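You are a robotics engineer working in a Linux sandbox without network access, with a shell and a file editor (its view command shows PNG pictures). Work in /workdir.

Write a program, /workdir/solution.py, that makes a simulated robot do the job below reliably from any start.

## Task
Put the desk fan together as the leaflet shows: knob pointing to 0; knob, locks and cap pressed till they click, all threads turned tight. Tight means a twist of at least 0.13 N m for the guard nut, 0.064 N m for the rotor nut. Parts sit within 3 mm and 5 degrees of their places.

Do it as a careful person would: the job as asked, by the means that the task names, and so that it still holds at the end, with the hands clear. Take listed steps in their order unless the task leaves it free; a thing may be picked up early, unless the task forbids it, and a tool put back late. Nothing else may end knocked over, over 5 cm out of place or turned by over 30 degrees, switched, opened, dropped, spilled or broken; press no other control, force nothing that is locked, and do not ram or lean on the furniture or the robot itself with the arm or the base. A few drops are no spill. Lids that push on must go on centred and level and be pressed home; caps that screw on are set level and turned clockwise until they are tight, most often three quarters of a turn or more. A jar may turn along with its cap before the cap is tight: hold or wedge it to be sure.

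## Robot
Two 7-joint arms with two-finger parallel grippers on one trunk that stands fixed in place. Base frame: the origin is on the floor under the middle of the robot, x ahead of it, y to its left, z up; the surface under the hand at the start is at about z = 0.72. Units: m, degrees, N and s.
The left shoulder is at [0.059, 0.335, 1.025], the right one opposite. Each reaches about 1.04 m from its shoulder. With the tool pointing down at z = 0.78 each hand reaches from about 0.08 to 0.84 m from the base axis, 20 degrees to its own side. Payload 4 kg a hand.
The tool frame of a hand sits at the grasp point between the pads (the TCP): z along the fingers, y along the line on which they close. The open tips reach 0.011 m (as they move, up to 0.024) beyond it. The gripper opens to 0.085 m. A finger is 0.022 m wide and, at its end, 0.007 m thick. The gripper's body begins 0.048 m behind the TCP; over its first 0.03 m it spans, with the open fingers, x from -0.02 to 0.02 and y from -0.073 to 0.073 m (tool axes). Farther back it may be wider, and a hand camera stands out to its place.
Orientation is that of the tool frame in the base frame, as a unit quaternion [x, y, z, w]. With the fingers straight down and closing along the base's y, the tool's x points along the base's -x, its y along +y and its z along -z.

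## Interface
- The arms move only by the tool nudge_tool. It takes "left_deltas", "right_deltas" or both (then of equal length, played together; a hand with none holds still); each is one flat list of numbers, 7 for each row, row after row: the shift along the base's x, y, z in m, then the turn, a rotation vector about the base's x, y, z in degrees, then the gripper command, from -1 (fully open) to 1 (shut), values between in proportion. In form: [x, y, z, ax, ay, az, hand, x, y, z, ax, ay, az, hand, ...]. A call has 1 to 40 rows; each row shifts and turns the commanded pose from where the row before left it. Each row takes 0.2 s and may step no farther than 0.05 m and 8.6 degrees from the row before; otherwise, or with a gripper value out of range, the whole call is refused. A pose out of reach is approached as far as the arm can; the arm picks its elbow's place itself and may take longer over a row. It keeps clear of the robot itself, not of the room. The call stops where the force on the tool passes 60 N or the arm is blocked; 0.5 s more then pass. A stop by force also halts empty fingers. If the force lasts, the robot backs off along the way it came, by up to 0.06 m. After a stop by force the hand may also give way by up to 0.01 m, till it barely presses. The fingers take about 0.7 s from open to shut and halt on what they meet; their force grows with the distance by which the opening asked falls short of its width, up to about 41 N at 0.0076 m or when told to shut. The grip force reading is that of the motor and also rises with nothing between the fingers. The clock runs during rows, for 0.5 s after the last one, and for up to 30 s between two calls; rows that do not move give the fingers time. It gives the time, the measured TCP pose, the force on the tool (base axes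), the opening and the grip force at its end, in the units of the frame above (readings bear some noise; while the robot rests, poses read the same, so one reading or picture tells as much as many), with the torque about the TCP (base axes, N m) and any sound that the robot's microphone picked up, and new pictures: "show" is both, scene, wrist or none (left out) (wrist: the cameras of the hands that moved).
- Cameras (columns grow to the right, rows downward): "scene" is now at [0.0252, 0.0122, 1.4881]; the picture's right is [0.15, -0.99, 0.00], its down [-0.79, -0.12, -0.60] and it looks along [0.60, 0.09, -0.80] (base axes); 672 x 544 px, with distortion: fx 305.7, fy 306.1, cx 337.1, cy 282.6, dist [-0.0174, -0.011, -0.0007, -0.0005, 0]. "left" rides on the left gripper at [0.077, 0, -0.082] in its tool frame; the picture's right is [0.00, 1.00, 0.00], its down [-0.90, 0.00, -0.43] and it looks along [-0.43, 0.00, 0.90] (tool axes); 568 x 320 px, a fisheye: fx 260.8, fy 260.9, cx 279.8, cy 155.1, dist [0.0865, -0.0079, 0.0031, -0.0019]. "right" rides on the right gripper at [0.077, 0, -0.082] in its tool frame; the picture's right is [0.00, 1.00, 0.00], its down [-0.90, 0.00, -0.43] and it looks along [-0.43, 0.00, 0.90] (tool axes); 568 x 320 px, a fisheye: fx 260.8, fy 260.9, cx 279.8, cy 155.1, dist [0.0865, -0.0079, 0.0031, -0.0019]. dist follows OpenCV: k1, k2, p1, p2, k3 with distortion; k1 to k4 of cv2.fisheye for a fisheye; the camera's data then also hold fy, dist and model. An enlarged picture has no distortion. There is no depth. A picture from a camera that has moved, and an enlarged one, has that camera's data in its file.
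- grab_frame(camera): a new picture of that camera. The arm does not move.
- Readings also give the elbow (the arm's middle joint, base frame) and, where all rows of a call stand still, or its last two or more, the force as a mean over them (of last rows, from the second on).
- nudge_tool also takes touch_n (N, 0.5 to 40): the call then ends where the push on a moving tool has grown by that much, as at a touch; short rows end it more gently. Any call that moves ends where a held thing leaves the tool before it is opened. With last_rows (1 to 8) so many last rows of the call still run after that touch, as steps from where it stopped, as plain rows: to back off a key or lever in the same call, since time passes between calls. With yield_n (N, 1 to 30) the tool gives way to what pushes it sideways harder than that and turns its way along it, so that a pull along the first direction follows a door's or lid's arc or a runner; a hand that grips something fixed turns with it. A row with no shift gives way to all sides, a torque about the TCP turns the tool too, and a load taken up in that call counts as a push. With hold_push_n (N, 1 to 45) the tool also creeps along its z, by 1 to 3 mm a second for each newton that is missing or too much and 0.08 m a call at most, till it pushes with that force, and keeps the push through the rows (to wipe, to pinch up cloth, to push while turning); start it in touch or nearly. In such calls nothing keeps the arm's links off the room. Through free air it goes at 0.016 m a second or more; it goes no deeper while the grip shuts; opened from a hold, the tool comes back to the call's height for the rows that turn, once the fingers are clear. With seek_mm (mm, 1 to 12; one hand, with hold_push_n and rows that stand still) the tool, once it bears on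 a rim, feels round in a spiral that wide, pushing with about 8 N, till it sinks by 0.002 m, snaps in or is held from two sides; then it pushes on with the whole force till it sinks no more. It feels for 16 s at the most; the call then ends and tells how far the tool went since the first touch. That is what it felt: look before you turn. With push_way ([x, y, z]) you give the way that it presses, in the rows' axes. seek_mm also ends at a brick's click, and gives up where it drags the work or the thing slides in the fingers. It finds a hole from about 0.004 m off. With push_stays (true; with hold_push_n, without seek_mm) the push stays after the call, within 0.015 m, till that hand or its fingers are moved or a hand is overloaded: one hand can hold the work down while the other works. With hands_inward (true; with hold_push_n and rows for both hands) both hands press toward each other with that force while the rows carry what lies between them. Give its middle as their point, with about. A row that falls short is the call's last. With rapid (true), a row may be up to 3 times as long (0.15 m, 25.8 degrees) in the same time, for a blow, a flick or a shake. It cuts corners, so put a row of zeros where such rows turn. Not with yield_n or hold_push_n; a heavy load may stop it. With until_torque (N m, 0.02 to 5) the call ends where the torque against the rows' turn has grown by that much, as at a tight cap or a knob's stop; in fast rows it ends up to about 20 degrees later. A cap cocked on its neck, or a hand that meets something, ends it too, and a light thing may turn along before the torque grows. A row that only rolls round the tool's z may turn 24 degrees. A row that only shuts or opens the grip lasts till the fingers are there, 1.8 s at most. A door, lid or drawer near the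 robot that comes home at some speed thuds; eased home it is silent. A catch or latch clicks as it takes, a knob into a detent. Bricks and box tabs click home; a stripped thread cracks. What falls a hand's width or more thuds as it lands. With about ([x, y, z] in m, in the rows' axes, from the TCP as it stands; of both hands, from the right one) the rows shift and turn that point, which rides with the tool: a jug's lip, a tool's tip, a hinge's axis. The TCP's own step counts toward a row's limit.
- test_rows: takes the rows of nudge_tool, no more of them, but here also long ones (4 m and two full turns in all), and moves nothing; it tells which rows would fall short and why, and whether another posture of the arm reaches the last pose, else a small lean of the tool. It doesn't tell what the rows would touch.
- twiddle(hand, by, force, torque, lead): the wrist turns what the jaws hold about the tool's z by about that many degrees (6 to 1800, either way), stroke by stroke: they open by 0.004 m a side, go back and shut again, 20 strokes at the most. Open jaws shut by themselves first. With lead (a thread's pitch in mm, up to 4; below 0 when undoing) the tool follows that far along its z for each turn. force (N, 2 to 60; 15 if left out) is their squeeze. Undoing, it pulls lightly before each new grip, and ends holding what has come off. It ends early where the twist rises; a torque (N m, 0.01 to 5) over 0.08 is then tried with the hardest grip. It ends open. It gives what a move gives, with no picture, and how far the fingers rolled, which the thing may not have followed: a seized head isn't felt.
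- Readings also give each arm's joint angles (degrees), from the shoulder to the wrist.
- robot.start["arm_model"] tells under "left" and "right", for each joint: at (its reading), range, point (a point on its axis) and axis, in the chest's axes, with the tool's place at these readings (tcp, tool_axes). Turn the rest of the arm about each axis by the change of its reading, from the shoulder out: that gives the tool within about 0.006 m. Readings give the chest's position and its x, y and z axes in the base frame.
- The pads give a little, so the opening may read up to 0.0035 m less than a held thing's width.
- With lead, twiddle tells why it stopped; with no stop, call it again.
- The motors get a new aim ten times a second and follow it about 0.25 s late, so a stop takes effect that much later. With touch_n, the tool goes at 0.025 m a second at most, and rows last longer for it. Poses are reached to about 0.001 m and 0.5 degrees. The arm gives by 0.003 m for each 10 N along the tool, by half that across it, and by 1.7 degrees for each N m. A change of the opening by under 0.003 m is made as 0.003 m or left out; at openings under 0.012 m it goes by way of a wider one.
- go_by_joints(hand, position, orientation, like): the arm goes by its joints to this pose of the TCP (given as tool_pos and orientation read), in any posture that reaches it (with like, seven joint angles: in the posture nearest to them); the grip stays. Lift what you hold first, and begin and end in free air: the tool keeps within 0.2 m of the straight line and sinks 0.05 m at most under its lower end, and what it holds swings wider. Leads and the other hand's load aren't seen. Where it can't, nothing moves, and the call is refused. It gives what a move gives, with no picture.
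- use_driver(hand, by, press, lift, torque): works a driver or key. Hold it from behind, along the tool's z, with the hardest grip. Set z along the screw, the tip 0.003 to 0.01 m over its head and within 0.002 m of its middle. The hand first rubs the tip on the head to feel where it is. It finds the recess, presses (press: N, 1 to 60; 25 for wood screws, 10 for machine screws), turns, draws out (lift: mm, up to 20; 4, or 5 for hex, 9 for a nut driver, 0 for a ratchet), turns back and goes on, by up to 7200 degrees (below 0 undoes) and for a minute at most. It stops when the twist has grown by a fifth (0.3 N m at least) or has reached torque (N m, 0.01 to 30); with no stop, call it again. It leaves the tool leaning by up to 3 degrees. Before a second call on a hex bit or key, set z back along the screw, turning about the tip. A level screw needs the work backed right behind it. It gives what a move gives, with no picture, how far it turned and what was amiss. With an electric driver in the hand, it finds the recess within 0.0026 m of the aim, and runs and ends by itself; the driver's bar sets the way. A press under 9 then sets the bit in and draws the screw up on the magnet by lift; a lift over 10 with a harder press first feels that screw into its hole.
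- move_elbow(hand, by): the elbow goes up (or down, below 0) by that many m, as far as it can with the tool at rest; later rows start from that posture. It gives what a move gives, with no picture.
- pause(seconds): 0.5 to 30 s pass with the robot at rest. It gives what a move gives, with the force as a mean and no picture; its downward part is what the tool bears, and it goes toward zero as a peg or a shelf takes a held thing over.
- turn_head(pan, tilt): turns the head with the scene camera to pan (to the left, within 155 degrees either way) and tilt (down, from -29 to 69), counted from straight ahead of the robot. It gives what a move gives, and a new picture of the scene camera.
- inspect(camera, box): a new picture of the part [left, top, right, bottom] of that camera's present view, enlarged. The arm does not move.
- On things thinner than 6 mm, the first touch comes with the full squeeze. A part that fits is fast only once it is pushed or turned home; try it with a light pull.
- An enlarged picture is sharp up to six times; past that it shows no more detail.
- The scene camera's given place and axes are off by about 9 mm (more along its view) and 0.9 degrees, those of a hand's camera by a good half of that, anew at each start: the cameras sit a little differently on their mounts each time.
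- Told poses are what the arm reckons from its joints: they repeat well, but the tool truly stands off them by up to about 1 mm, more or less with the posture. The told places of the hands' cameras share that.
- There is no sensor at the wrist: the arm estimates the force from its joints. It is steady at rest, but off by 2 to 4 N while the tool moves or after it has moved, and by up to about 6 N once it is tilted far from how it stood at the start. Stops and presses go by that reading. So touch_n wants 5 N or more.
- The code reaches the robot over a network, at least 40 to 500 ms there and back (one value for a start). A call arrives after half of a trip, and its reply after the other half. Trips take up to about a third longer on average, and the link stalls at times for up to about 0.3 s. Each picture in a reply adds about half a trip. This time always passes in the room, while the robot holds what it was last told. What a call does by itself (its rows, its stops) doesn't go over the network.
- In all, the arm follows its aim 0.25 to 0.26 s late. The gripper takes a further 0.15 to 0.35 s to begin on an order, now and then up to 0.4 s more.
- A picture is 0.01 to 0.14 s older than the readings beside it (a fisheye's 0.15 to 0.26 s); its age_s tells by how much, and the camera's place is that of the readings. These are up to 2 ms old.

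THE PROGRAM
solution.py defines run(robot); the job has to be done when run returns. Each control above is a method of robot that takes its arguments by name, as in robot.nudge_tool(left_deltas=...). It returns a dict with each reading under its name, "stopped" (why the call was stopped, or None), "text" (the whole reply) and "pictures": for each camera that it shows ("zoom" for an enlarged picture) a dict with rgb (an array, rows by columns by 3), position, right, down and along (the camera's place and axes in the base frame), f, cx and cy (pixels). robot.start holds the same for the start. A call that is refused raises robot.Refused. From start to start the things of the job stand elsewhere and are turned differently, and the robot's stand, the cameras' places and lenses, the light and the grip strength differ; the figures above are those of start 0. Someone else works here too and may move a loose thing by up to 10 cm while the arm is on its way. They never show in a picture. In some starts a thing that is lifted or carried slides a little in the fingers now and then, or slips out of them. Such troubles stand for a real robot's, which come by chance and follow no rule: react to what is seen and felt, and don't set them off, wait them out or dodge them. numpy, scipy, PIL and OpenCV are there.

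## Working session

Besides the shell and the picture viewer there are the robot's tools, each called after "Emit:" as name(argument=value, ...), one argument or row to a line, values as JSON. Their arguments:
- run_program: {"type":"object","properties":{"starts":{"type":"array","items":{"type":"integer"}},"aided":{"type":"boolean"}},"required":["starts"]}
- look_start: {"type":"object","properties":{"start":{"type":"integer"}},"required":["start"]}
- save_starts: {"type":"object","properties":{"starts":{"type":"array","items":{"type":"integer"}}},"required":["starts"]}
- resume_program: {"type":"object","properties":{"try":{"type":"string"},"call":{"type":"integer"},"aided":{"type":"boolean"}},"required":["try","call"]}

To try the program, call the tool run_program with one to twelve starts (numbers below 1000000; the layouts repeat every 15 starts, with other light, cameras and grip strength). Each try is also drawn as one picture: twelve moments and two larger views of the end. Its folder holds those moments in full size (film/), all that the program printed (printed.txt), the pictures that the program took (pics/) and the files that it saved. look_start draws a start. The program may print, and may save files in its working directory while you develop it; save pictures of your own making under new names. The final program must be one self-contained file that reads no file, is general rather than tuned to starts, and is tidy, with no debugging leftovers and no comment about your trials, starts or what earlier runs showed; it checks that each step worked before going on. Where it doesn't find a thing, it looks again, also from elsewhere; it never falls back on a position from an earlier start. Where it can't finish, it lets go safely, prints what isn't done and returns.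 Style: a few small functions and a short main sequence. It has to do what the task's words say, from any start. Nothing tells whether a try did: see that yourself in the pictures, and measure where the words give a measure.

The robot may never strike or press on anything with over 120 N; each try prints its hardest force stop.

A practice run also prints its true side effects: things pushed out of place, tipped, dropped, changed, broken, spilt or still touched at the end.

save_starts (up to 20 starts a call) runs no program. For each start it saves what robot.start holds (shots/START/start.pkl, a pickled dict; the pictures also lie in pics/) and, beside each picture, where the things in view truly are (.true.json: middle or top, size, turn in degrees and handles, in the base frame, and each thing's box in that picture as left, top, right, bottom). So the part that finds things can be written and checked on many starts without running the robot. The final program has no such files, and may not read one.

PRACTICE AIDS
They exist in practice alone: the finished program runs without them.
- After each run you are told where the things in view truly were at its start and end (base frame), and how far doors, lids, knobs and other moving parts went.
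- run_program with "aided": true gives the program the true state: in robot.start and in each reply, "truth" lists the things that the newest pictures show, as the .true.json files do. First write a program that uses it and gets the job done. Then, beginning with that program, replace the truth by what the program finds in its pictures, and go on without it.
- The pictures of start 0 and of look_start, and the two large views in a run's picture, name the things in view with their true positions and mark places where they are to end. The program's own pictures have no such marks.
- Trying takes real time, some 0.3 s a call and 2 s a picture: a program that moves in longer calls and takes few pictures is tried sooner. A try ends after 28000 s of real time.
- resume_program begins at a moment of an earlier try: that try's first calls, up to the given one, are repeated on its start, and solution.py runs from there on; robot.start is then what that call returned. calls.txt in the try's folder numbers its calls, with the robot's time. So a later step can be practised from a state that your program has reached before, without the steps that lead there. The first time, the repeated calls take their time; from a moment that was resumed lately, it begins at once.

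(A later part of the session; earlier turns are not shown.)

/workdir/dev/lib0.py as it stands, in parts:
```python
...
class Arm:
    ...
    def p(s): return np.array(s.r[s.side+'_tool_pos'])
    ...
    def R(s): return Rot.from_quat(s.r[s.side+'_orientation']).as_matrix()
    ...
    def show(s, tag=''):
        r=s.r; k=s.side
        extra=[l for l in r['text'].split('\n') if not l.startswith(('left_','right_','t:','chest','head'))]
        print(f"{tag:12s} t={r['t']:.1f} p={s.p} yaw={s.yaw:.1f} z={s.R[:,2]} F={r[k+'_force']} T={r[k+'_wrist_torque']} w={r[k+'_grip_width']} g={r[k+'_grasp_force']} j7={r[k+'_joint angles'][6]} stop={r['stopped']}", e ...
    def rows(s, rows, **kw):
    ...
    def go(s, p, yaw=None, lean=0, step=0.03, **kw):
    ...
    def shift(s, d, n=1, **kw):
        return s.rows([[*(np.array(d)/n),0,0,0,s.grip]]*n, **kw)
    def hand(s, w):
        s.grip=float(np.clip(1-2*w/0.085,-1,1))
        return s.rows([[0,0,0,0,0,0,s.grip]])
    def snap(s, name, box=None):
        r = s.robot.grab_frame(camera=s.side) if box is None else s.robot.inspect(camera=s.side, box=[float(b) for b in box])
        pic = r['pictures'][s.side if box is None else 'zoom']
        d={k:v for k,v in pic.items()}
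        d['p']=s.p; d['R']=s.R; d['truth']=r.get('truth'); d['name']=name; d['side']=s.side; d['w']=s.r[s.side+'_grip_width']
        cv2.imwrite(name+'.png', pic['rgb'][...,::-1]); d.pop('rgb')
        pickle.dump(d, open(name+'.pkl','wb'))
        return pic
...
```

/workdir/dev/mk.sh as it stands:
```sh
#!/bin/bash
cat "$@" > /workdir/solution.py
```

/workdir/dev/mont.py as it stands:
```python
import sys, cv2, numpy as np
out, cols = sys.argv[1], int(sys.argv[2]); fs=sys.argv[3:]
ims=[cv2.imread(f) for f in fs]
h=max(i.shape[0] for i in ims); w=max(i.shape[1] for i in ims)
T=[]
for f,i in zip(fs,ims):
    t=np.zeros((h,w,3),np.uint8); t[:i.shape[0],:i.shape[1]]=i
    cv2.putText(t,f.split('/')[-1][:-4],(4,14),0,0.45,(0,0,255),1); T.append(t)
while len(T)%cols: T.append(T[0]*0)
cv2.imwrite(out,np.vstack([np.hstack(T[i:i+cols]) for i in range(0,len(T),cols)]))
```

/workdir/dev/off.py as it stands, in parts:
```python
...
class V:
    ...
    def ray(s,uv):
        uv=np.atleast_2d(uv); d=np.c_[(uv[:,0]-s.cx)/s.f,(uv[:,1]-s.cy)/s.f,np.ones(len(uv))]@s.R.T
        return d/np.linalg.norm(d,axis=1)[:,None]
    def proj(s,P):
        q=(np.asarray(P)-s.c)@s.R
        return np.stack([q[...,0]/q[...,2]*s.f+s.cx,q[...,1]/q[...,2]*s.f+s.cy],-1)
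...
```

View /tmp/a.png

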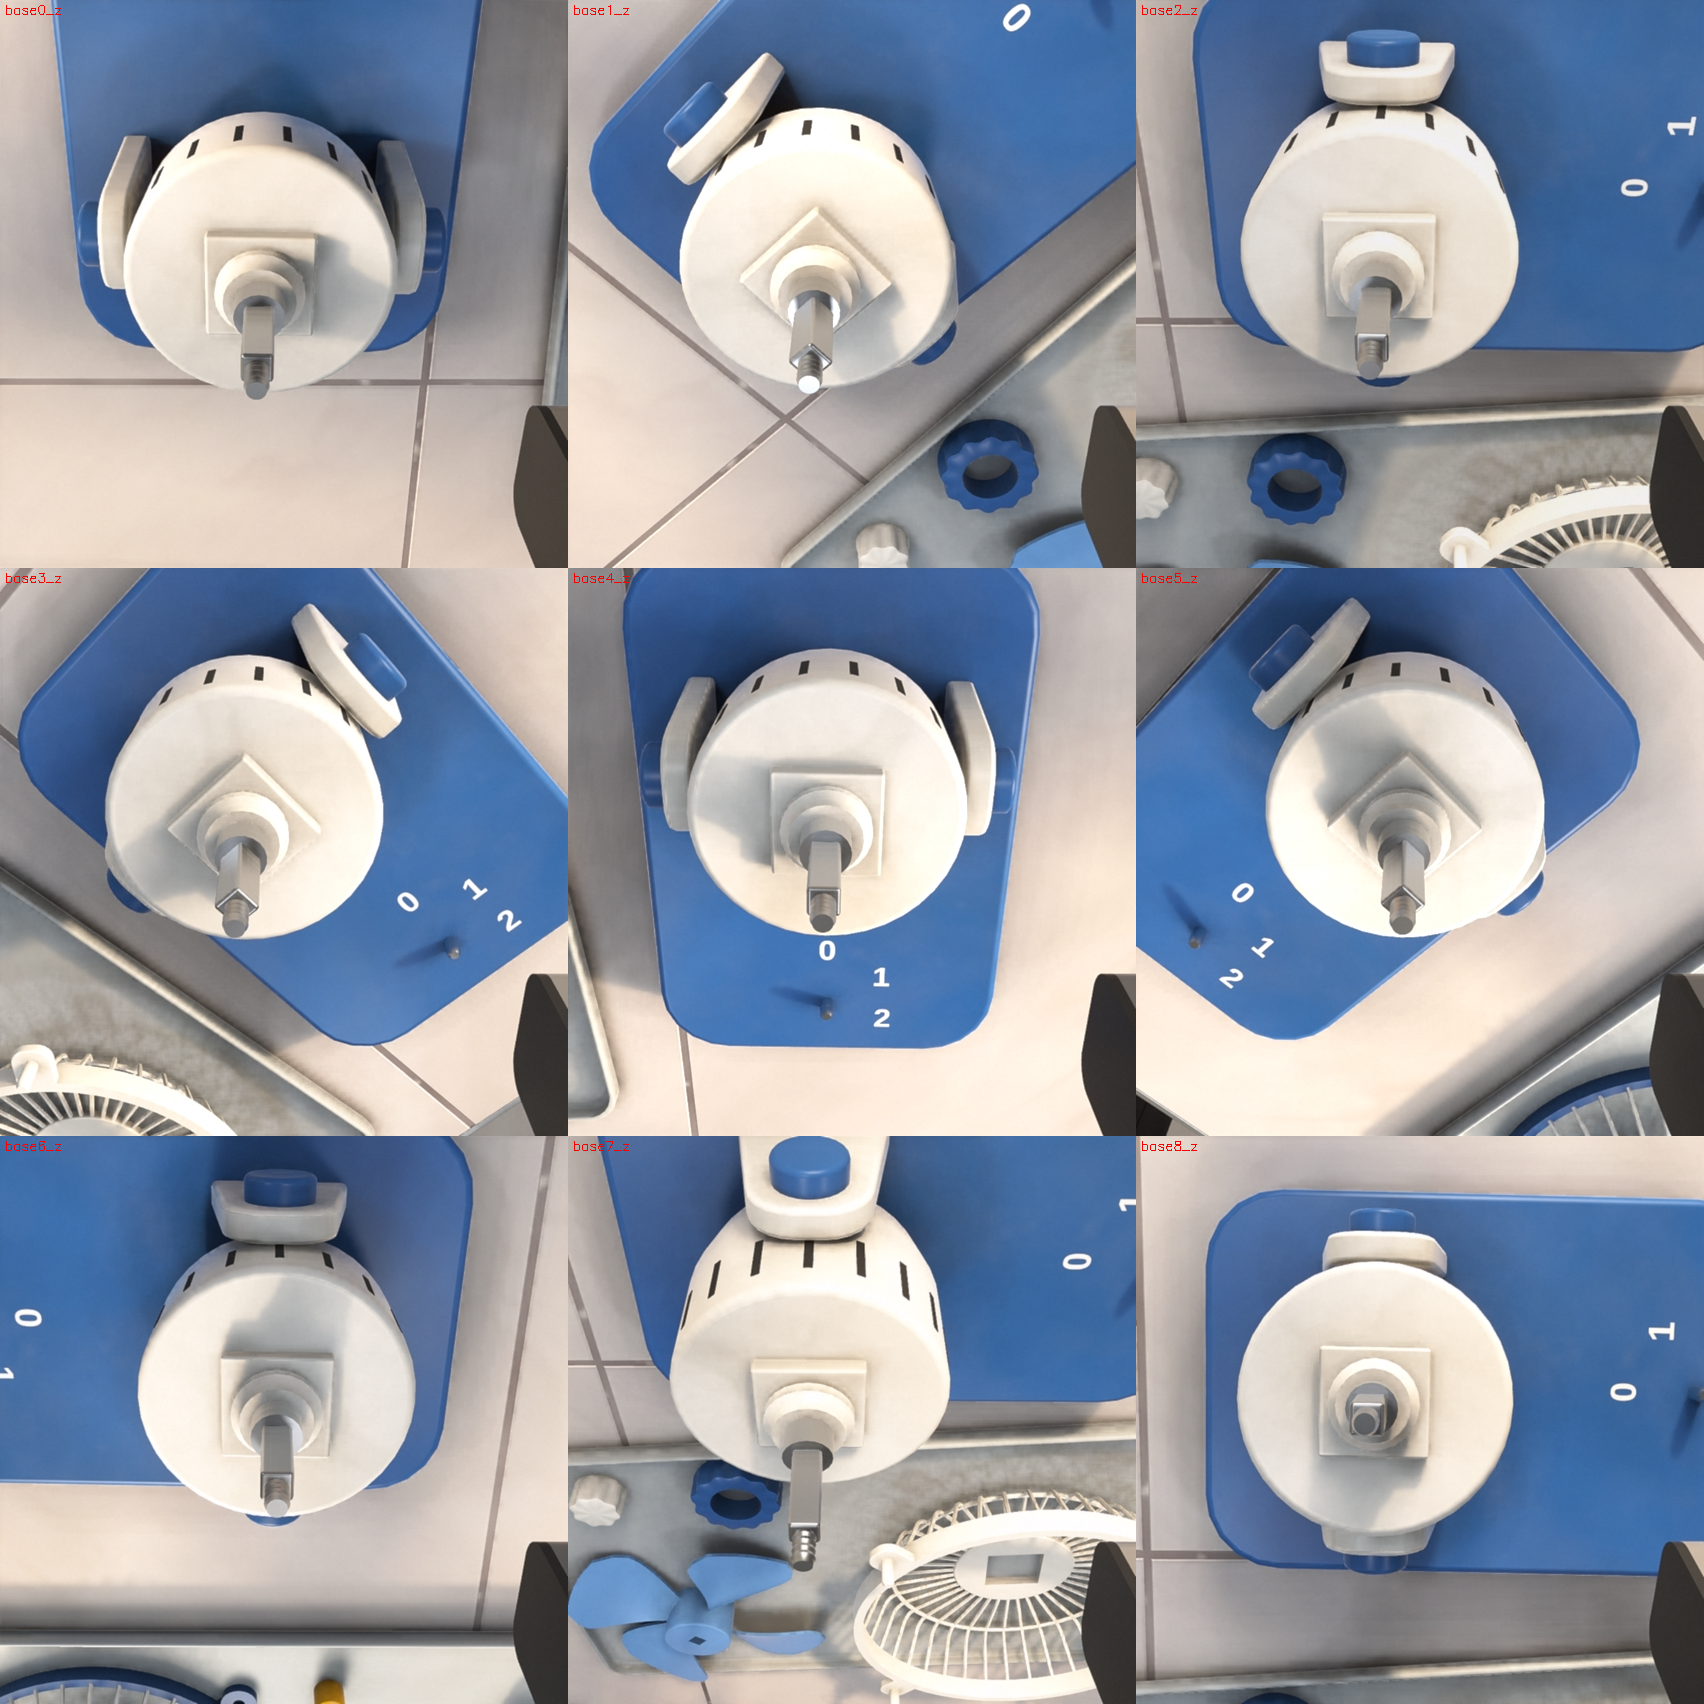

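```bash
cd /workdir/dev; cat >> off.py <<'EOF'
def plane(v,o,ex,ey,xr,yr,res=0.0001,grid=0.005,off=(0,0)):
    xs=np.arange(xr[0],xr[1],res); ys=np.arange(yr[1],yr[0],-res); X,Y=np.meshgrid(xs,ys)
    P=np.array(o)+X[...,None]*ex+Y[...,None]*ey; uv=v.proj(P).astype(np.float32)
    im=cv2.remap(v.rgb,uv[...,0],uv[...,1],cv2.INTER_CUBIC)[...,::-1].copy(); ov=im.copy()
    for x in np.arange(np.ceil(xr[0]/grid),xr[1]/grid)*grid:
        u=int(round((x-xr[0])/res)); cv2.line(ov,(u,0),(u,9999),(0,160,0),1); cv2.putText(im,f'{x*1000+off[0]:.0f}',(u+1,10),0,0.35,(0,0,255))
    for y in np.arange(np.ceil(yr[0]/grid),yr[1]/grid)*grid:
        u=int(round((yr[1]-y)/res)); cv2.line(ov,(0,u),(9999,u),(0,160,0),1); cv2.putText(im,f'{y*1000+off[1]:.0f}',(1,u-1),0,0.35,(0,0,255))
    return cv2.addWeighted(im,0.7,ov,0.3,0)
def side(v,c,xr,zr,**k):
    d=np.array([c[0]-v.c[0],c[1]-v.c[1],0]); d/=np.linalg.norm(d)
    return plane(v,[c[0],c[1],0],np.cross(d,[0,0,1]),np.array([0,0,1.]),xr,zr,**k)
def top(v,c,z,xr,yr,yaw=0,**k):
    a=np.radians(yaw); return plane(v,[c[0],c[1],z],np.array([np.cos(a),np.sin(a),0]),np.array([-np.sin(a),np.cos(a),0]),xr,yr,**k)
def tile(ims,fn):
    h=max(i.shape[0] for i in ims); cv2.imwrite(fn,np.hstack([np.pad(i,((0,h-i.shape[0]),(0,4),(0,0))) for i in ims]))
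def tri(obs):
    A=np.zeros((3,3));b=np.zeros(3)
    for v,u in obs:
        d=v.ray(np.array(u,float))[0]; M=np.eye(3)-np.outer(d,d); A+=M; b+=M@v.c
    P=np.linalg.solve(A,b); return P,[np.round(v.proj(P)-u,1) for v,u in obs]
EOF
cat > /tmp/t.py <<'EOF'
import sys; sys.path.insert(0,'/workdir/dev')
from off import *
cl=np.load('/workdir/dev/calL1.npy'); cr=np.load('/workdir/dev/calR1.npy')
D3='/workdir/runs/003_start0/';D='/workdir/runs/004_start0/'
B=[V(D3+f'base{i}_z',cl) for i in range(9)]
tips=[(256,390),(809-568,383),(1368-1136,370),(235,927-568),(822-568,923-568),(1402-1136,926-568),(276,1508-1136),(804-568,1564-1136),(1364-1136,1424-1136)]
P,r=tri(list(zip(B,tips))); print(P,r)
s0=V(D+'side0',cl); s1=V(D+'side1',cl)
for v in (s0,s1): d=P-v.c; print(np.degrees(np.arctan2(-d[2],np.hypot(*d[:2]))))
tile([side(s1,P,(-0.025,0.025),(0.805,0.885)),top(B[8],P,0.822,(-0.05,0.05),(-0.05,0.05),yaw=-91,res=0.000125)],'/tmp/a.png')
EOF
python3 /tmp/t.py
```

```text
[0.5965 0.1237 0.8763] [array([ 1.3, -0.5]), array([-0.1, -0.1]), array([ 1.9, -1.1]), array([0.8, 1.4]), array([ 0.9, -0.3]), array([ 0.2, -1.1]), array([2.1, 0.3]), array([-1.3,  1.2]), array([ 0.8, -0.6])]
13.77899238757889
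4.6976009731667085
```

View /tmp/a.png

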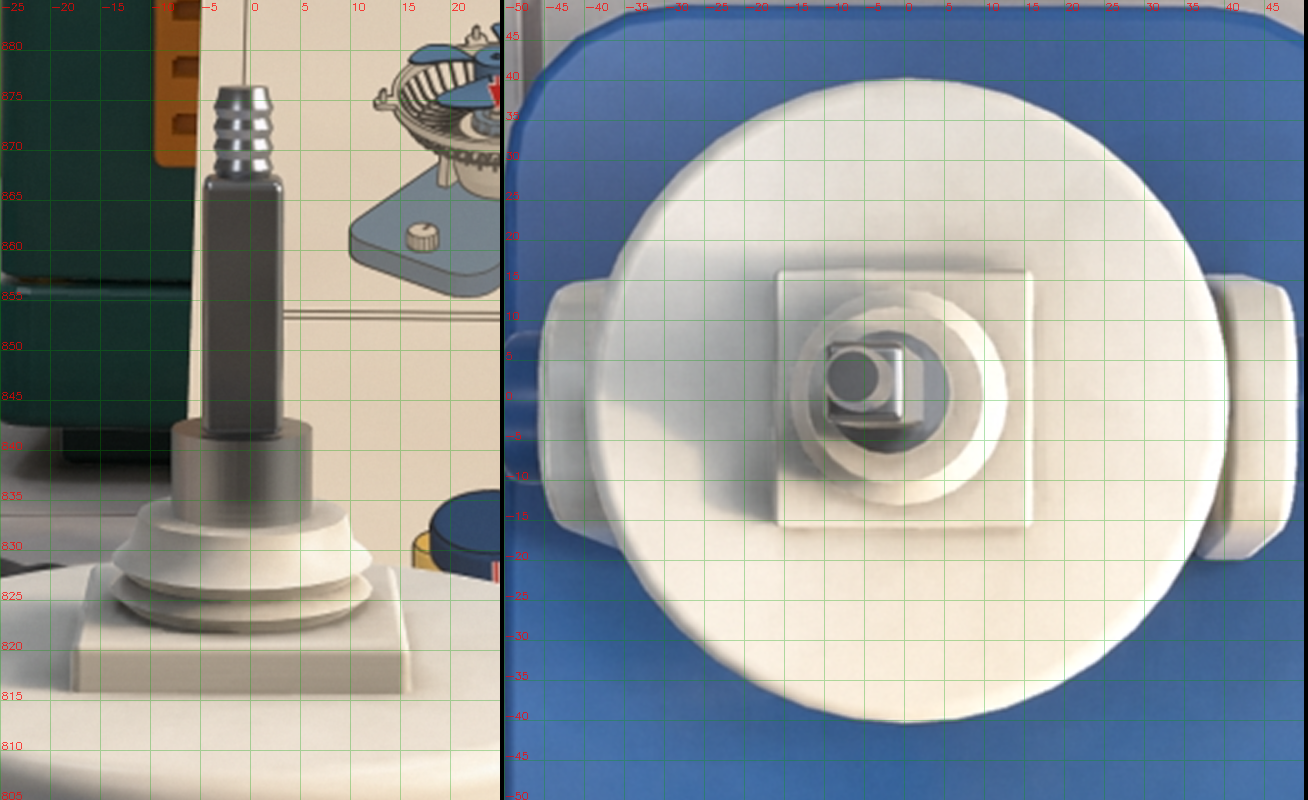

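```bash
cat > /tmp/t.py <<'EOF'
import sys; sys.path.insert(0,'/workdir/dev')
from off import *
cl=np.load('/workdir/dev/calL1.npy'); cr=np.load('/workdir/dev/calR1.npy')
D3='/workdir/runs/003_start0/';D='/workdir/runs/004_start0/'
r2=V(D3+'rear_fan_guard2_z',cl); r0=V(D3+'rear_fan_guard0_z',cl); f2=V(D3+'front_fan_guard2_z',cr)
k=dict(res=0.0003,grid=0.01)
tile([top(r2,(0.486,0.361),0.771,(-0.11,0.11),(-0.11,0.11),yaw=-86,**k),top(f2,(0.502,-0.17),0.729,(-0.11,0.11),(-0.11,0.11),yaw=-90,**k)],'/tmp/a.png')
sf=V(D+'sidefront',cr); sh=V(D+'sidefronthub',cr)
tile([side(sf,(0.502,-0.17),(-0.115,0.115),(0.68,0.81),res=0.00025,grid=0.01),side(sh,(0.502,-0.17),(-0.03,0.03),(0.74,0.79))],'/tmp/b.png')
ro=V(D3+'fan_rotor2_z',cl); gn=V(D3+'guard_nut2_z',cl); st=V(D3+'stem2_z',cr)
tile([top(ro,(0.681,0.409),0.750,(-0.09,0.09),(-0.09,0.09),yaw=-41,res=0.0003,grid=0.01),top(gn,(0.644,0.283),0.738,(-0.03,0.03),(-0.03,0.03),yaw=-86),top(st,(0.477,0.125),0.748,(-0.02,0.04),(-0.04,0.04),yaw=-91,res=0.000133)],'/tmp/c.png')
S=[V(D3+f'stem{i}_z',cr) for i in range(3)]
q=1704/1484
print(tri([(S[0],(170*q,2273.5*q-2272)),(S[1],(718.5*q-568,2235*q-2272)),(S[2],(1220*q-1136,2211*q-2272))]))
EOF
python3 /tmp/t.py
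```

```text
(array([0.4752, 0.1254, 0.7579]), [array([1.3, 0.5]), array([-0.2, -0.2]), array([ 0.7, -1.1])])
```

View /tmp/a.png

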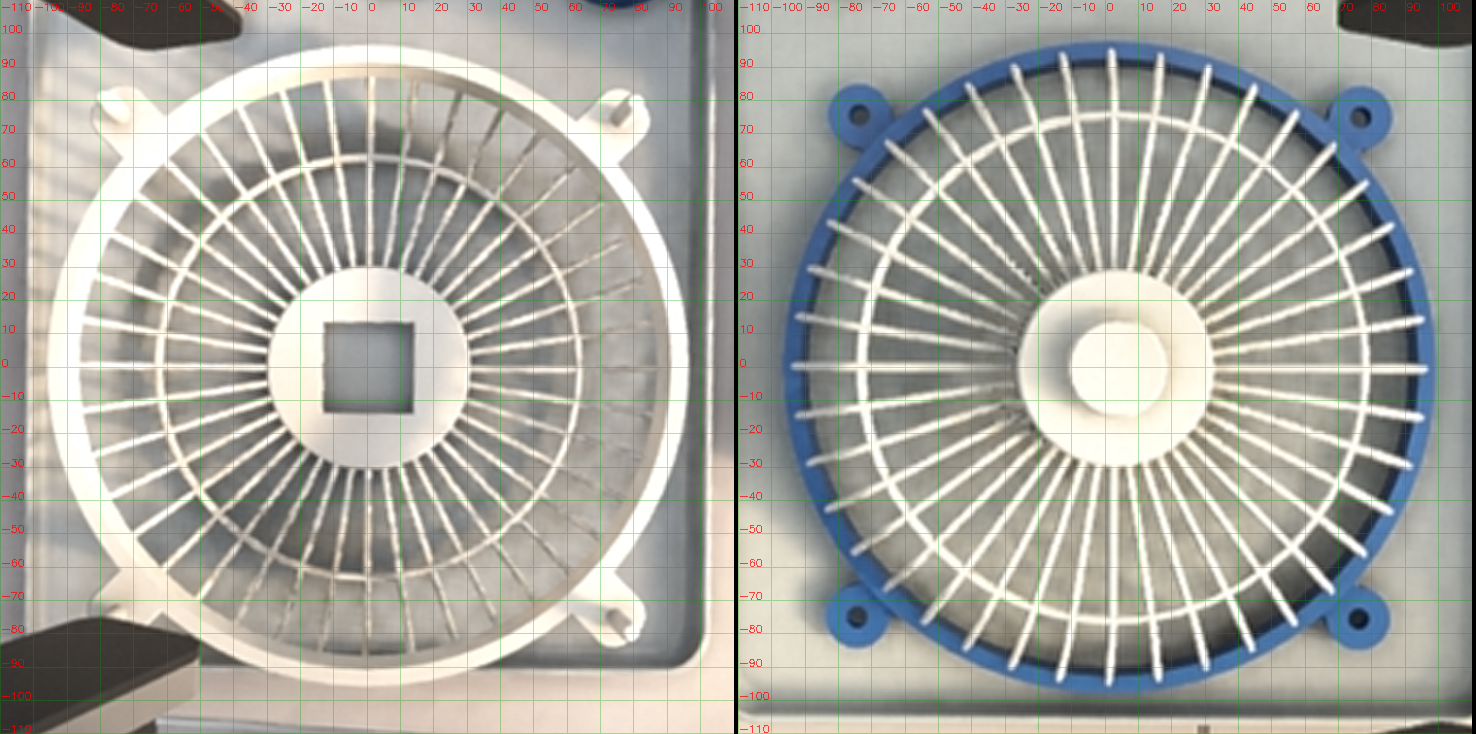

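View /tmp/b.png

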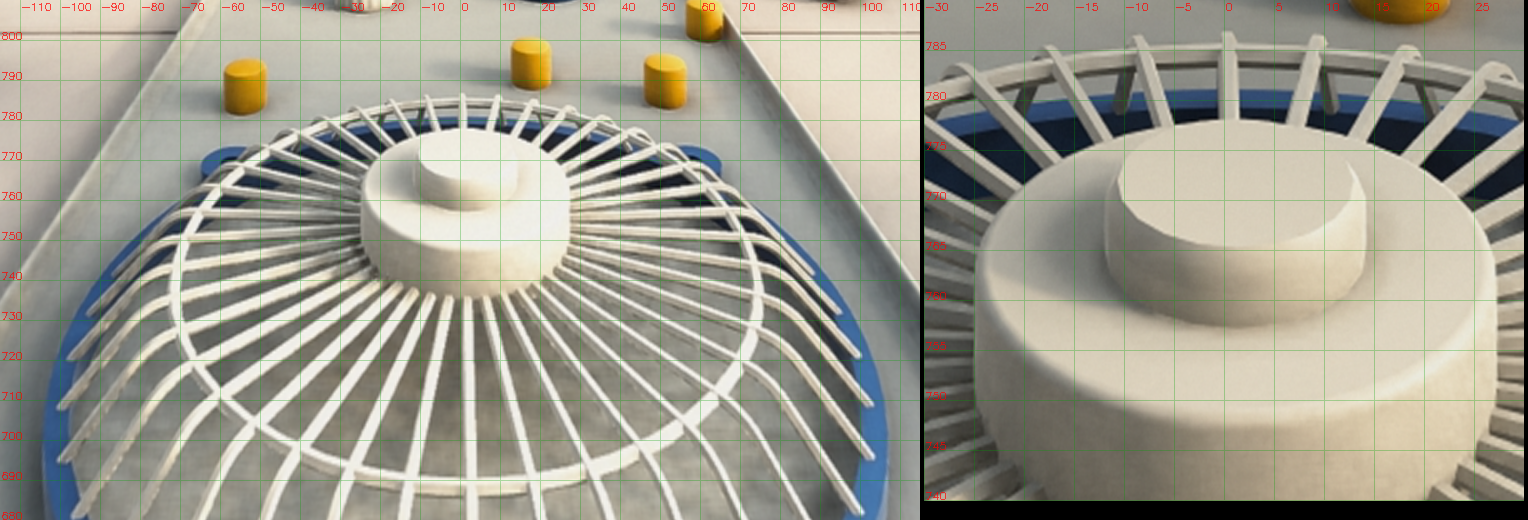

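View /tmp/c.png

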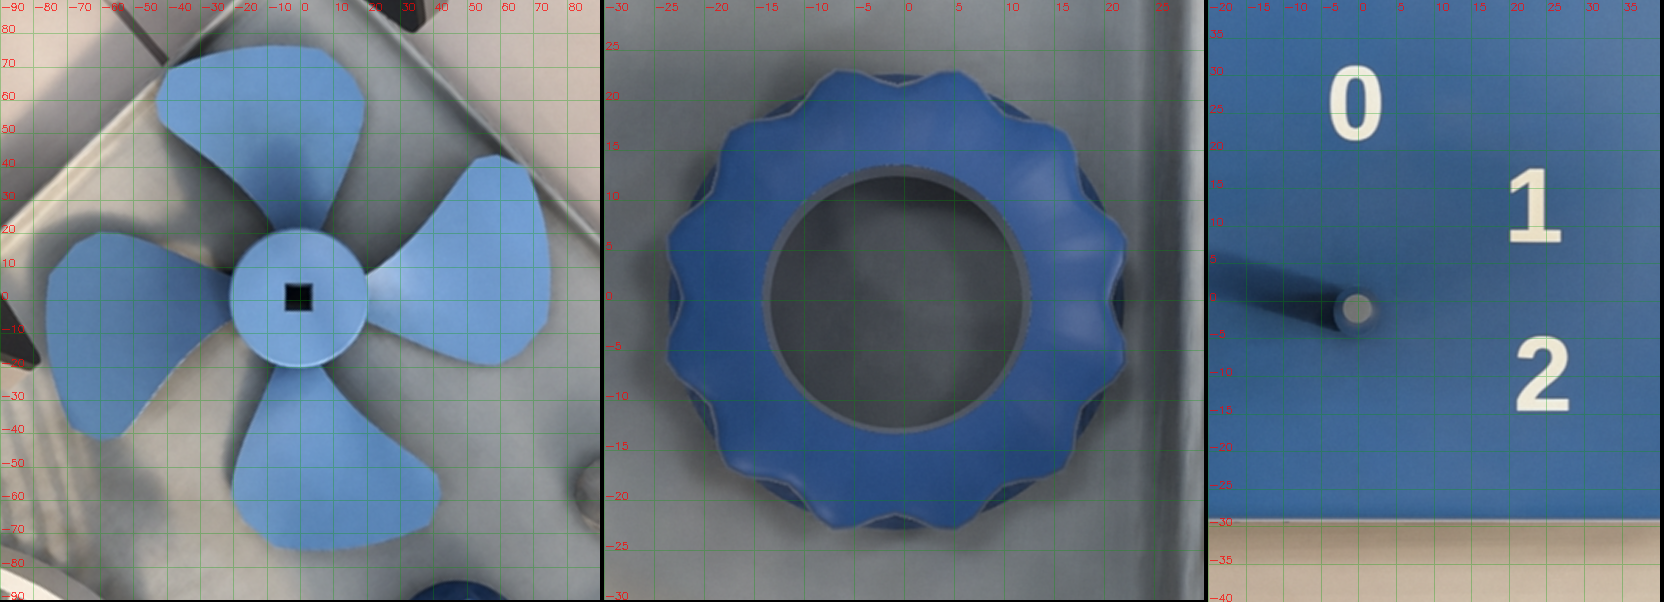

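```bash
cd /workdir/dev; python3 - <<'EOF'
s=open('lib0.py').read()
s=s.replace("""if not l.startswith(('left_','right_','t:','chest','head'))]""","""if not l.startswith(('left_','right_','t:','chest','head')) and 'joints allow' not in l]""")
s=s.replace("""yaw={s.yaw:.1f} z={s.R[:,2]} F=""","""yaw={s.yaw:.1f} F=""").replace(""" j7={r[k+'_joint angles'][6]}""","").replace(""" stop={r['stopped']}", extra)""",""" stop={r['stopped']}", *extra)""")
s+='''
def ext(w): return 0.011+np.sqrt(0.05715**2-(w/2-0.0053)**2)-0.0434
def to(A,p,yaw=None,lean=0):
    A.go(p,yaw,lean)
    A.go(p,yaw,lean)
def tr(A,name):
    t=A.robot.grab_frame(camera='scene')['truth']
    print('   truth',[(x['centre'],x['yaw'],x['tilt']) for x in t if x['name']==name])
def pick(A,xy,ztip,w,yaw,extra=0.016):
    A.hand(w+extra)
    z=ztip+ext(w)
    A.go([*xy,max(0.9,A.p[2])],yaw); to(A,[*xy,z+0.03],yaw); to(A,[*xy,z],yaw); A.show('down')
    A.hand(0); A.show('grip'); A.shift([0,0,0.03],2); A.show('lift')
'''
open('lib0.py','w').write(s)
EOF
cat > e3.py <<'EOF'
def run(robot):
    L=Arm(robot,'left'); R=Arm(robot,'right')
    L.go([0.45,0.4,1.0],-150)
    for w in (0.0,0.028,0.05):
        R.hand(w); to(R,[0.55,-0.005,0.76],90); R.show('free')
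        R.shift([0,0,-0.03],15,touch_n=6); R.show('touch'); print(ext(w))
        R.shift([0,0,0.02],2)
    R.go([0.55,-0.005,0.9],90)
    pick(R,(0.7255,-0.125),0.727,0.028,180); R.snap('knob_held',[200,120,360,280]); tr(R,'speed knob')
    R.go([0.7255,-0.125,0.85],180); R.go([0.475,-0.05,0.85],180); R.go([0.4755,0.1255,0.85],179)
    to(R,[0.4755,0.1255,0.7511+0.038],179); R.show('over'); R.snap('knob_over',[200,120,360,280]); tr(R,'speed knob')
    for i in range(18):
        R.shift([0,0,-0.001]); R.show(str(i))
        if R.r['right_force'][2]>30: break
    tr(R,'speed knob'); R.snap('knob_in',[200,120,360,280])
    R.hand(0.045); R.show('open'); R.shift([0,0,0.05],3); tr(R,'speed knob')
EOF
./mk.sh lib0.py e3.py
```

```text
(no output)
```

Emit:
run_program(
  starts=[0],
  aided=true,
)

```text
start 0: the program ran to its end; ended at 72 s after 57 calls; force stops 0; side effects: none; picture: runs/005_start0/film.png
truly, at the start (base frame, m): desk fan base middle [0.557, 0.124, 0.798], turned -91.0 degrees; rear fan guard middle [0.486, 0.361, 0.753], turned -86.0 degrees; fan rotor middle [0.681, 0.409, 0.737], turned -41.0 degrees; front fan guard middle [0.502, -0.17, 0.748], turned -90.0 degrees; speed knob middle [0.725, -0.125, 0.732], turned -90.0 degrees; guard nut middle [0.644, 0.283, 0.731], turned -86.0 degrees; rotor nut middle [0.719, 0.288, 0.732], turned -86.0 degrees; guard lock middle [0.625, -0.089, 0.731], turned -94.0 degrees; guard lock middle [0.644, -0.198, 0.731], turned -29.0 degrees; guard lock middle [0.687, -0.278, 0.731], turned -84.0 degrees; guard lock middle [0.629, -0.248, 0.731], turned 120.0 degrees; centre cap middle [0.744, -0.213, 0.73], turned 90.0 degrees; rotor draining tray middle [0.574, 0.367,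 0.726], turned -86.0 degrees; guard draining tray middle [0.59, -0.17, 0.726], turned -90.0 degrees
truly, at the end (base frame, m): desk fan base middle [0.557, 0.124, 0.798], turned -91.0 degrees; rear fan guard middle [0.486, 0.361, 0.753], turned -86.0 degrees; fan rotor middle [0.681, 0.409, 0.737], turned -41.0 degrees; front fan guard middle [0.502, -0.17, 0.748], turned -90.0 degrees; speed knob middle [0.475, 0.126, 0.758], turned -81.0 degrees; guard nut middle [0.644, 0.283, 0.731], turned -86.0 degrees; rotor nut middle [0.719, 0.288, 0.732], turned -86.0 degrees; guard lock middle [0.625, -0.089, 0.731], turned -94.0 degrees; guard lock middle [0.644, -0.198, 0.731], turned -29.0 degrees; guard lock middle [0.687, -0.278, 0.731], turned -84.0 degrees; guard lock middle [0.629, -0.248, 0.731], turned 120.0 degrees; centre cap middle [0.744, -0.213, 0.73], turned 90.0 degrees; rotor draining tray middle [0.574, 0.367, 0.726], turned -86.0 degrees; guard draining tray middle [0.59, -0.17, 0.726], turned -90.0 degrees
.5, 0.6] T=[-0.06, 0.2, 0.07] w=0.0276 g=40.0 stop=None
   truth [([0.475, 0.125, 0.769], -81.0, 0)]
0            t=52.0 p=[0.4755 0.1252 0.7871] yaw=179.1 F=[0.5, 1.0, 0.6] T=[-0.22, 0.16, 0.09] w=0.0276 g=41.3 stop=None
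1            t=52.9 p=[0.4754 0.1253 0.7861] yaw=179.1 F=[0.3, 1.2, 0.6] T=[-0.12, 0.09, 0.05] w=0.0276 g=40.8 stop=None
2            t=53.8 p=[0.4752 0.1252 0.785 ] yaw=179.1 F=[-0.7, 1.3, 1.2] T=[-0.13, -0.05, 0.09] w=0.0276 g=40.9 stop=None
3            t=54.7 p=[0.4752 0.1252 0.7851] yaw=179.1 F=[-0.7, 1.3, 1.4] T=[-0.11, -0.03, 0.08] w=0.0276 g=41.0 stop=None
4            t=55.6 p=[0.4754 0.1254 0.7839] yaw=179.1 F=[-0.8, 1.6, 1.4] T=[-0.18, 0.03, 0.01] w=0.0276 g=41.0 stop=None
5            t=56.5 p=[0.4755 0.1255 0.783 ] yaw=179.1 F=[0.2, 1.7, 2.1] T=[-0.15, 0.26, 0.03] w=0.0276 g=40.1 stop=None
6            t=57.4 p=[0.4751 0.1257 0.782 ] yaw=179.1 F=[-0.4, 1.9, 2.2] T=[-0.11, 0.1, 0.08] w=0.0276 g=40.8 stop=None
7            t=58.3 p=[0.475  0.1255 0.7806] yaw=179.1 F=[0.0, 2.5, 1.3] T=[-0.39, 0.11, 0.04] w=0.0276 g=40.8 stop=None
8            t=59.1 p=[0.4751 0.1254 0.7794] yaw=179.1 F=[0.3, 3.9, 0.6] T=[-0.36, 0.23, 0.09] w=0.0276 g=40.6 stop=None
9            t=60.0 p=[0.4757 0.1258 0.7784] yaw=179.1 F=[-1.5, 2.8, 1.5] T=[-0.33, 0.13, 0.09] w=0.0276 g=41.2 stop=None
10           t=61.0 p=[0.4753 0.1257 0.7778] yaw=179.1 F=[-1.3, 2.4, 1.3] T=[-0.33, 0.04, 0.08] w=0.0276 g=40.6 stop=None
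11           t=61.9 p=[0.4756 0.1257 0.7767] yaw=179.1 F=[0.3, 2.9, 1.8] T=[-0.21, 0.16, 0.14] w=0.0276 g=40.6 stop=None
12           t=62.8 p=[0.4756 0.1257 0.7766] yaw=179.1 F=[0.3, 2.3, 3.5] T=[-0.23, 0.13, 0.12] w=0.0276 g=41.1 stop=None
13           t=63.7 p=[0.4756 0.1256 0.7766] yaw=179.1 F=[0.4, 3.3, 5.1] T=[-0.21, 0.17, 0.13] w=0.0276 g=40.7 stop=None
14           t=64.6 p=[0.4756 0.1258 0.7765] yaw=179.1 F=[-0.2, 1.4, 7.2] T=[-0.23, 0.2, 0.13] w=0.0276 g=41.0 stop=None
15           t=65.5 p=[0.4756 0.1258 0.7765] yaw=179.1 F=[-0.3, 2.3, 8.2] T=[-0.24, 0.19, 0.12] w=0.0276 g=40.7 stop=None
16           t=66.4 p=[0.4756 0.1258 0.7765] yaw=179.1 F=[-0.9, 1.8, 9.8] T=[-0.24, 0.17, 0.14] w=0.0276 g=40.7 stop=None
17           t=67.2 p=[0.4756 0.1258 0.7765] yaw=179.1 F=[-1.2, 1.3, 11.4] T=[-0.26, 0.21, 0.13] w=0.0276 g=41.0 stop=None
   truth [([0.475, 0.126, 0.758], -81.0, 0)]
open         t=70.0 p=[0.4755 0.1256 0.7765] yaw=179.1 F=[1.1, 2.7, 1.0] T=[-0.21, 0.15, 0.14] w=0.0455 g=0.0 stop=None
   truth [([0.475, 0.126, 0.758], -81.0, 0)]
```

```bash
cd /workdir/runs; d=$(ls | tail -1); echo $d; head -c 3200 $d/printed.txt;  python3 /workdir/dev/mont.py /tmp/a.png 3 $d/knob*.png
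```

```text
005_start0
free         t=8.6 p=[ 0.5498 -0.0051  0.7596] yaw=90.0 F=[2.1, 2.0, 1.5] T=[-0.23, 0.35, -0.02] w=0.0 g=33.7 stop=None
touch        t=11.4 p=[ 0.5498 -0.0054  0.7442] yaw=90.0 F=[1.2, 2.6, 1.7] T=[-0.42, 0.27, 0.18] w=0.0 g=33.0 stop=stopped in row 11 (right hand): the force on the tool changed by as much as was asked; the commanded pose now lies on the row's line, as far along as the tool got stopped in row 11 (right hand): the force on the tool changed by as much as was asked; the commanded pose now lies on the row's line, as far along as the tool got
0.024503712532663445
free         t=16.2 p=[ 0.5507 -0.0049  0.7608] yaw=89.8 F=[-0.1, 1.6, 1.0] T=[-0.2, -0.14, -0.06] w=0.028 g=0.0 stop=None
touch        t=19.1 p=[ 0.5509 -0.0048  0.744 ] yaw=89.8 F=[1.4, 1.4, 1.5] T=[-0.22, 0.32, 0.07] w=0.028 g=0.1 stop=stopped in row 11 (right hand): the force on the tool changed by as much as was asked; the commanded pose now lies on the row's line, as far along as the tool got stopped in row 11 (right hand): the force on the tool changed by as much as was asked; the commanded pose now lies on the row's line, as far along as the tool got
0.02408391363919466
free         t=24.0 p=[ 0.5505 -0.0049  0.7599] yaw=89.8 F=[1.1, 2.2, 1.1] T=[-0.28, 0.2, 0.03] w=0.05 g=0.0 stop=None
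touch        t=27.1 p=[ 0.5498 -0.0053  0.7414] yaw=89.8 F=[0.9, 2.0, 3.6] T=[-0.27, 0.21, 0.15] w=0.05 g=0.1 stop=stopped in row 12 (right hand): the force on the tool changed by as much as was asked; the commanded pose now lies on the row's line, as far along as the tool got stopped in row 12 (right hand): the force on the tool changed by as much as was asked; the commanded pose now lies on the row's line, as far along as the tool got
0.021247297229217428
down         t=39.5 p=[ 0.7256 -0.1243  0.751 ] yaw=179.7 F=[0.7, 1.1, 1.1] T=[-0.08, 0.18, 0.05] w=0.0441 g=0.1 stop=None
grip         t=40.8 p=[ 0.7256 -0.1245  0.7517] yaw=179.7 F=[0.7, 1.1, 2.4] T=[-0.1, 0.2, -0.1] w=0.028 g=41.2 stop=None
lift         t=41.9 p=[ 0.7262 -0.1239  0.7817] yaw=179.7 F=[1.0, 1.7, 0.1] T=[-0.1, 0.17, -0.19] w=0.028 g=40.6 stop=None
   truth [([0.725, -0.124, 0.762], -90.0, 0)]
over         t=50.5 p=[0.4756 0.1254 0.7881] yaw=179.1 F=[0.8, 0.5, 0.6] T=[-0.06, 0.2, 0.07] w=0.0276 g=40.0 stop=None
   truth [([0.475, 0.125, 0.769], -81.0, 0)]
0            t=52.0 p=[0.4755 0.1252 0.7871] yaw=179.1 F=[0.5, 1.0, 0.6] T=[-0.22, 0.16, 0.09] w=0.0276 g=41.3 stop=None
1            t=52.9 p=[0.4754 0.1253 0.7861] yaw=179.1 F=[0.3, 1.2, 0.6] T=[-0.12, 0.09, 0.05] w=0.0276 g=40.8 stop=None
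2            t=53.8 p=[0.4752 0.1252 0.785 ] yaw=179.1 F=[-0.7, 1.3, 1.2] T=[-0.13, -0.05, 0.09] w=0.0276 g=40.9 stop=None
3            t=54.7 p=[0.4752 0.1252 0.7851] yaw=179.1 F=[-0.7, 1.3, 1.4] T=[-0.11, -0.03, 0.08] w=0.0276 g=41.0 stop=None
4            t=55.6 p=[0.4754 0.1254 0.7839] yaw=179.1 F=[-0.8, 1.6, 1.4] T=[-0.18, 0.03, 0.01] w=0.0276 g=41.0 stop=None
5            t=56.5 p=[0.4755 0.1255 0.783 ] yaw=179.1 F=[0.2, 1.7, 2.1] T=[-0.15, 0.26, 0.03] w=0.0276 g=40.1 stop=None
6            t=57.4 p=[0.4751 0.1257 0.782 ] yaw=179.1 F=[-0.4, 1.9, 2.2] T=[-0.11, 0.1, 0.08] w=0.0276 g=40.8 stop=None
7            t=58.3 p=
```

View /tmp/a.png

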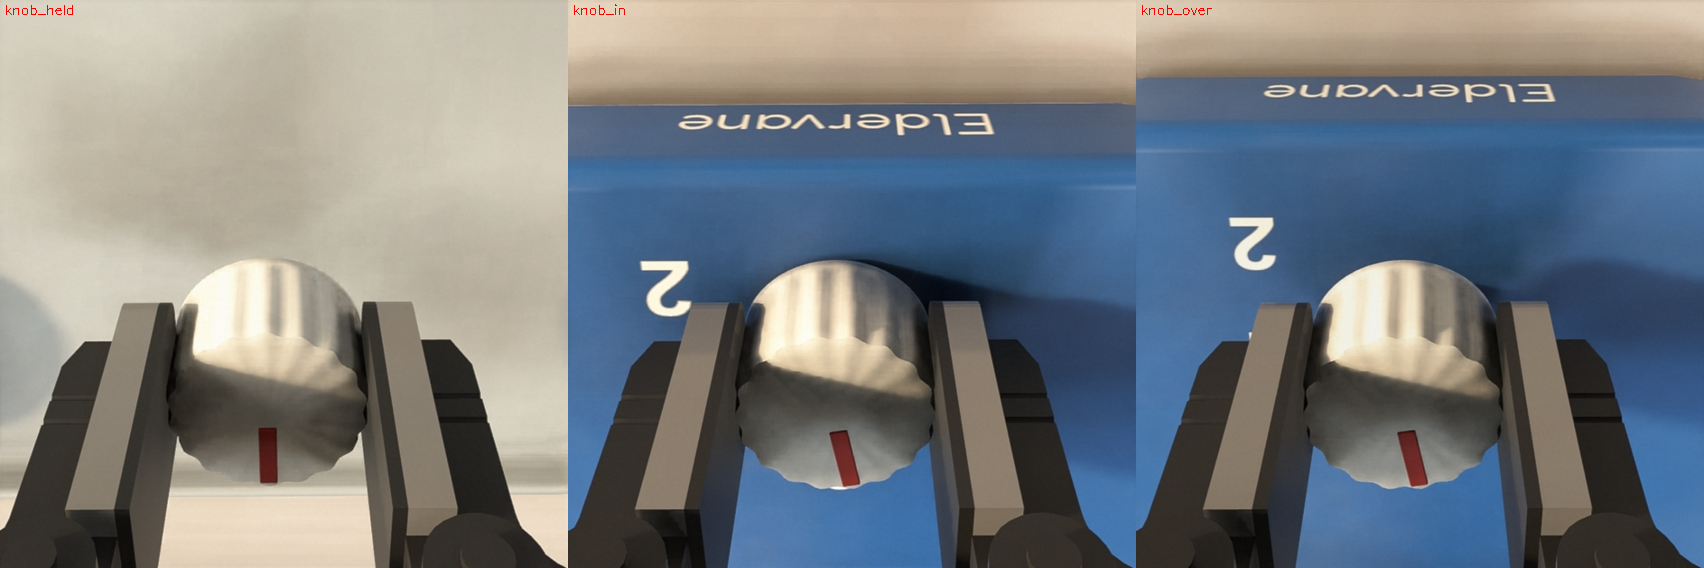

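```bash
cd /workdir/dev; sed -n 26,36p ../runs/005_start0/calls.txt | cut -c1-170; python3 - <<'EOF'
s=open('lib0.py').read()
s=s.replace(""" stop={r['stopped']}", *extra)""","""", *[e[:260] for e in extra])""")
open('lib0.py','w').write(s)
EOF
cat > e4.py <<'EOF'
def run(robot):
    R=Arm(robot,'right')
    for dx in (0.003,0.002,0.0015,0.001,-0.001,-0.002):
        to(R,[0.4755+dx,0.1255,0.7875],169); p=R.p
        R.shift([0,0,-0.014],7,touch_n=6); print(dx, p, R.p, R.r['right_force'])
        R.shift([0,0,0.7875-R.p[2]],2)
    to(R,[0.4755+0.003,0.1255,0.7875],169)
    R.shift([0,0,0],5,hold_push_n=15,seek_mm=5); R.show('seek'); print(R.r['text'][-600:]); print(list(R.r))
    tr(R,'speed knob')
    for f in (15,20,25,30,35,40):
        R.shift([0,0,0],8,hold_push_n=f); R.show(str(f))
    tr(R,'speed knob'); R.snap('knob_in',[200,120,360,280])
    R.hand(0.045); R.show('open'); R.shift([0,0,0.05],3); tr(R,'speed knob')
EOF
./mk.sh lib0.py e4.py
```

```text
26 42.1 s inspect
27 42.4 s grab_frame
28 43.8 s nudge_tool
29 46.3 s nudge_tool
30 48.2 s nudge_tool
31 49.5 s nudge_tool
32 50.5 s nudge_tool
33 50.8 s inspect
34 51.1 s grab_frame
35 52.0 s nudge_tool
36 52.9 s nudge_tool
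```

Emit:
resume_program(
  try="005_start0",
  call=32,
  aided=true,
)

```text
start 0: the program ran to its end; ended at 108 s after 39 calls; force stops 1, the hardest at 60 N; side effects: none; picture: runs/006_start0/film.png
truly, at the start (base frame, m): desk fan base middle [0.557, 0.124, 0.798], turned -91.0 degrees; rear fan guard middle [0.486, 0.361, 0.753], turned -86.0 degrees; fan rotor middle [0.681, 0.409, 0.737], turned -41.0 degrees; front fan guard middle [0.502, -0.17, 0.748], turned -90.0 degrees; speed knob middle [0.725, -0.125, 0.732], turned -90.0 degrees; guard nut middle [0.644, 0.283, 0.731], turned -86.0 degrees; rotor nut middle [0.719, 0.288, 0.732], turned -86.0 degrees; guard lock middle [0.625, -0.089, 0.731], turned -94.0 degrees; guard lock middle [0.644, -0.198, 0.731], turned -29.0 degrees; guard lock middle [0.687, -0.278, 0.731], turned -84.0 degrees; guard lock middle [0.629, -0.248, 0.731], turned 120.0 degrees; centre cap middle [0.744, -0.213, 0.73], turned 90.0 degrees; rotor draining tray middle [0.574, 0.367, 0.726], turned -86.0 degrees; guard draining tray middle [0.59, -0.17, 0.726], turned -90.0 degrees
truly, at the end (base frame, m): desk fan base middle [0.555, 0.124, 0.798], turned -91.0 degrees; rear fan guard middle [0.486, 0.361, 0.753], turned -86.0 degrees; fan rotor middle [0.681, 0.409, 0.737], turned -41.0 degrees; front fan guard middle [0.502, -0.17, 0.748], turned -90.0 degrees; speed knob middle [0.473, 0.126, 0.757], turned -89.0 degrees; guard nut middle [0.644, 0.283, 0.731], turned -86.0 degrees; rotor nut middle [0.719, 0.288, 0.732], turned -86.0 degrees; guard lock middle [0.625, -0.089, 0.731], turned -94.0 degrees; guard lock middle [0.644, -0.198, 0.731], turned -29.0 degrees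; guard lock middle [0.687, -0.278, 0.731], turned -84.0 degrees; guard lock middle [0.629, -0.248, 0.731], turned 120.0 degrees; centre cap middle [0.744, -0.213, 0.73], turned 90.0 degrees; rotor draining tray middle [0.574, 0.367, 0.726], turned -86.0 degrees; guard draining tray middle [0.59, -0.17, 0.726], turned -90.0 degrees
 [-0.0063, 0.0004, -0.0088] stopped in row 5 (right hand): it sank and bears again, or is held from two sides; the commanded pose is now the measured one
[0.46, 0.71, 8.44]
right_wrist_torque: [-0.12, 0.35, 0.02]
right_grip_width: 0.0273
right_grasp_force: 40.7
right_joint angles: [34.4, 60.4, -30.7, 66.2, 31.4, 60.8, 102.0]
right_elbow: [0.3642, -0.13, 1.2349]
right joints allow a turn about the tool's z of: [330.0, -80.0]
the right tool went since the first touch: [-0.0063, 0.0004, -0.0088]
chest position: [0.0, -0.0001, 1.0249]
chest axes: [[1.0, 0.0, 0.0], [0.0, 1.0, 0.0], [0.0, 0.0, 1.0]]
head pan, tilt: [8.6, 52.8]
stopped in row 5 (right hand): it sank and bears again, or is held from two sides; the commanded pose is now the measured one
['stopped', 'text', 't', 'left_tool_pos', 'left_orientation', 'left_force', 'left_mean force', 'left_wrist_torque', 'left_grip_width', 'left_grasp_force', 'left_joint angles', 'left_elbow', 'right_tool_pos', 'right_orientation', 'right_force', 'right_mean force', 'right_wrist_torque', 'right_grip_width', 'right_grasp_force', 'right_joint angles', 'right_elbow', "right joints allow a turn about the tool's z of", 'the right tool went since the first touch', 'chest position', 'chest axes', 'head pan, tilt', 'stopped in row 5 (right hand)', 'truth', 'pictures']
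   truth [([0.473, 0.126, 0.758], -89.0, 1)]
15           t=93.9 p=[0.4734 0.1258 0.776 ] yaw=169.0 F=[-1.7, -3.1, 13.9] T=[-0.21, 0.37, 0.02] w=0.0273 g=40.8
20           t=96.2 p=[0.4735 0.1258 0.7759] yaw=169.0 F=[-3.3, -5.2, 20.0] T=[-0.25, 0.41, 0.01] w=0.0273 g=40.8
25           t=98.5 p=[0.4733 0.1258 0.7758] yaw=169.0 F=[-4.5, -6.8, 24.8] T=[-0.3, 0.47, 0.03] w=0.0273 g=41.3
30           t=100.8 p=[0.4734 0.1253 0.7744] yaw=168.9 F=[-6.9, -8.8, 29.4] T=[-0.27, 0.3, -0.09] w=0.0273 g=40.8 heard: snap
35           t=103.1 p=[0.4739 0.1256 0.7732] yaw=168.8 F=[-8.4, -10.8, 34.6] T=[-0.38, 0.27, -0.02] w=0.0273 g=40.9
40           t=104.3 p=[0.4741 0.1254 0.7723] yaw=168.4 F=[-0.7, 0.7, 2.4] T=[-0.14, 0.28, -0.19] w=0.0273 g=40.9 stops so far: 1, the hardest at 60 N stopped in row 3 (right hand): the force on the tool passed its limit at 60 N (the readings are from after the stop); the commanded pose is now the measured one
   truth [([0.473, 0.126, 0.757], -89.0, 0)]
open         t=106.2 p=[0.4744 0.1254 0.7719] yaw=168.5 F=[1.2, 0.9, 0.6] T=[-0.13, 0.28, -0.07] w=0.0451 g=0.2 stops so far: 1, the hardest at 60 N
   truth [([0.473, 0.126, 0.757], -89.0, 0)]
```

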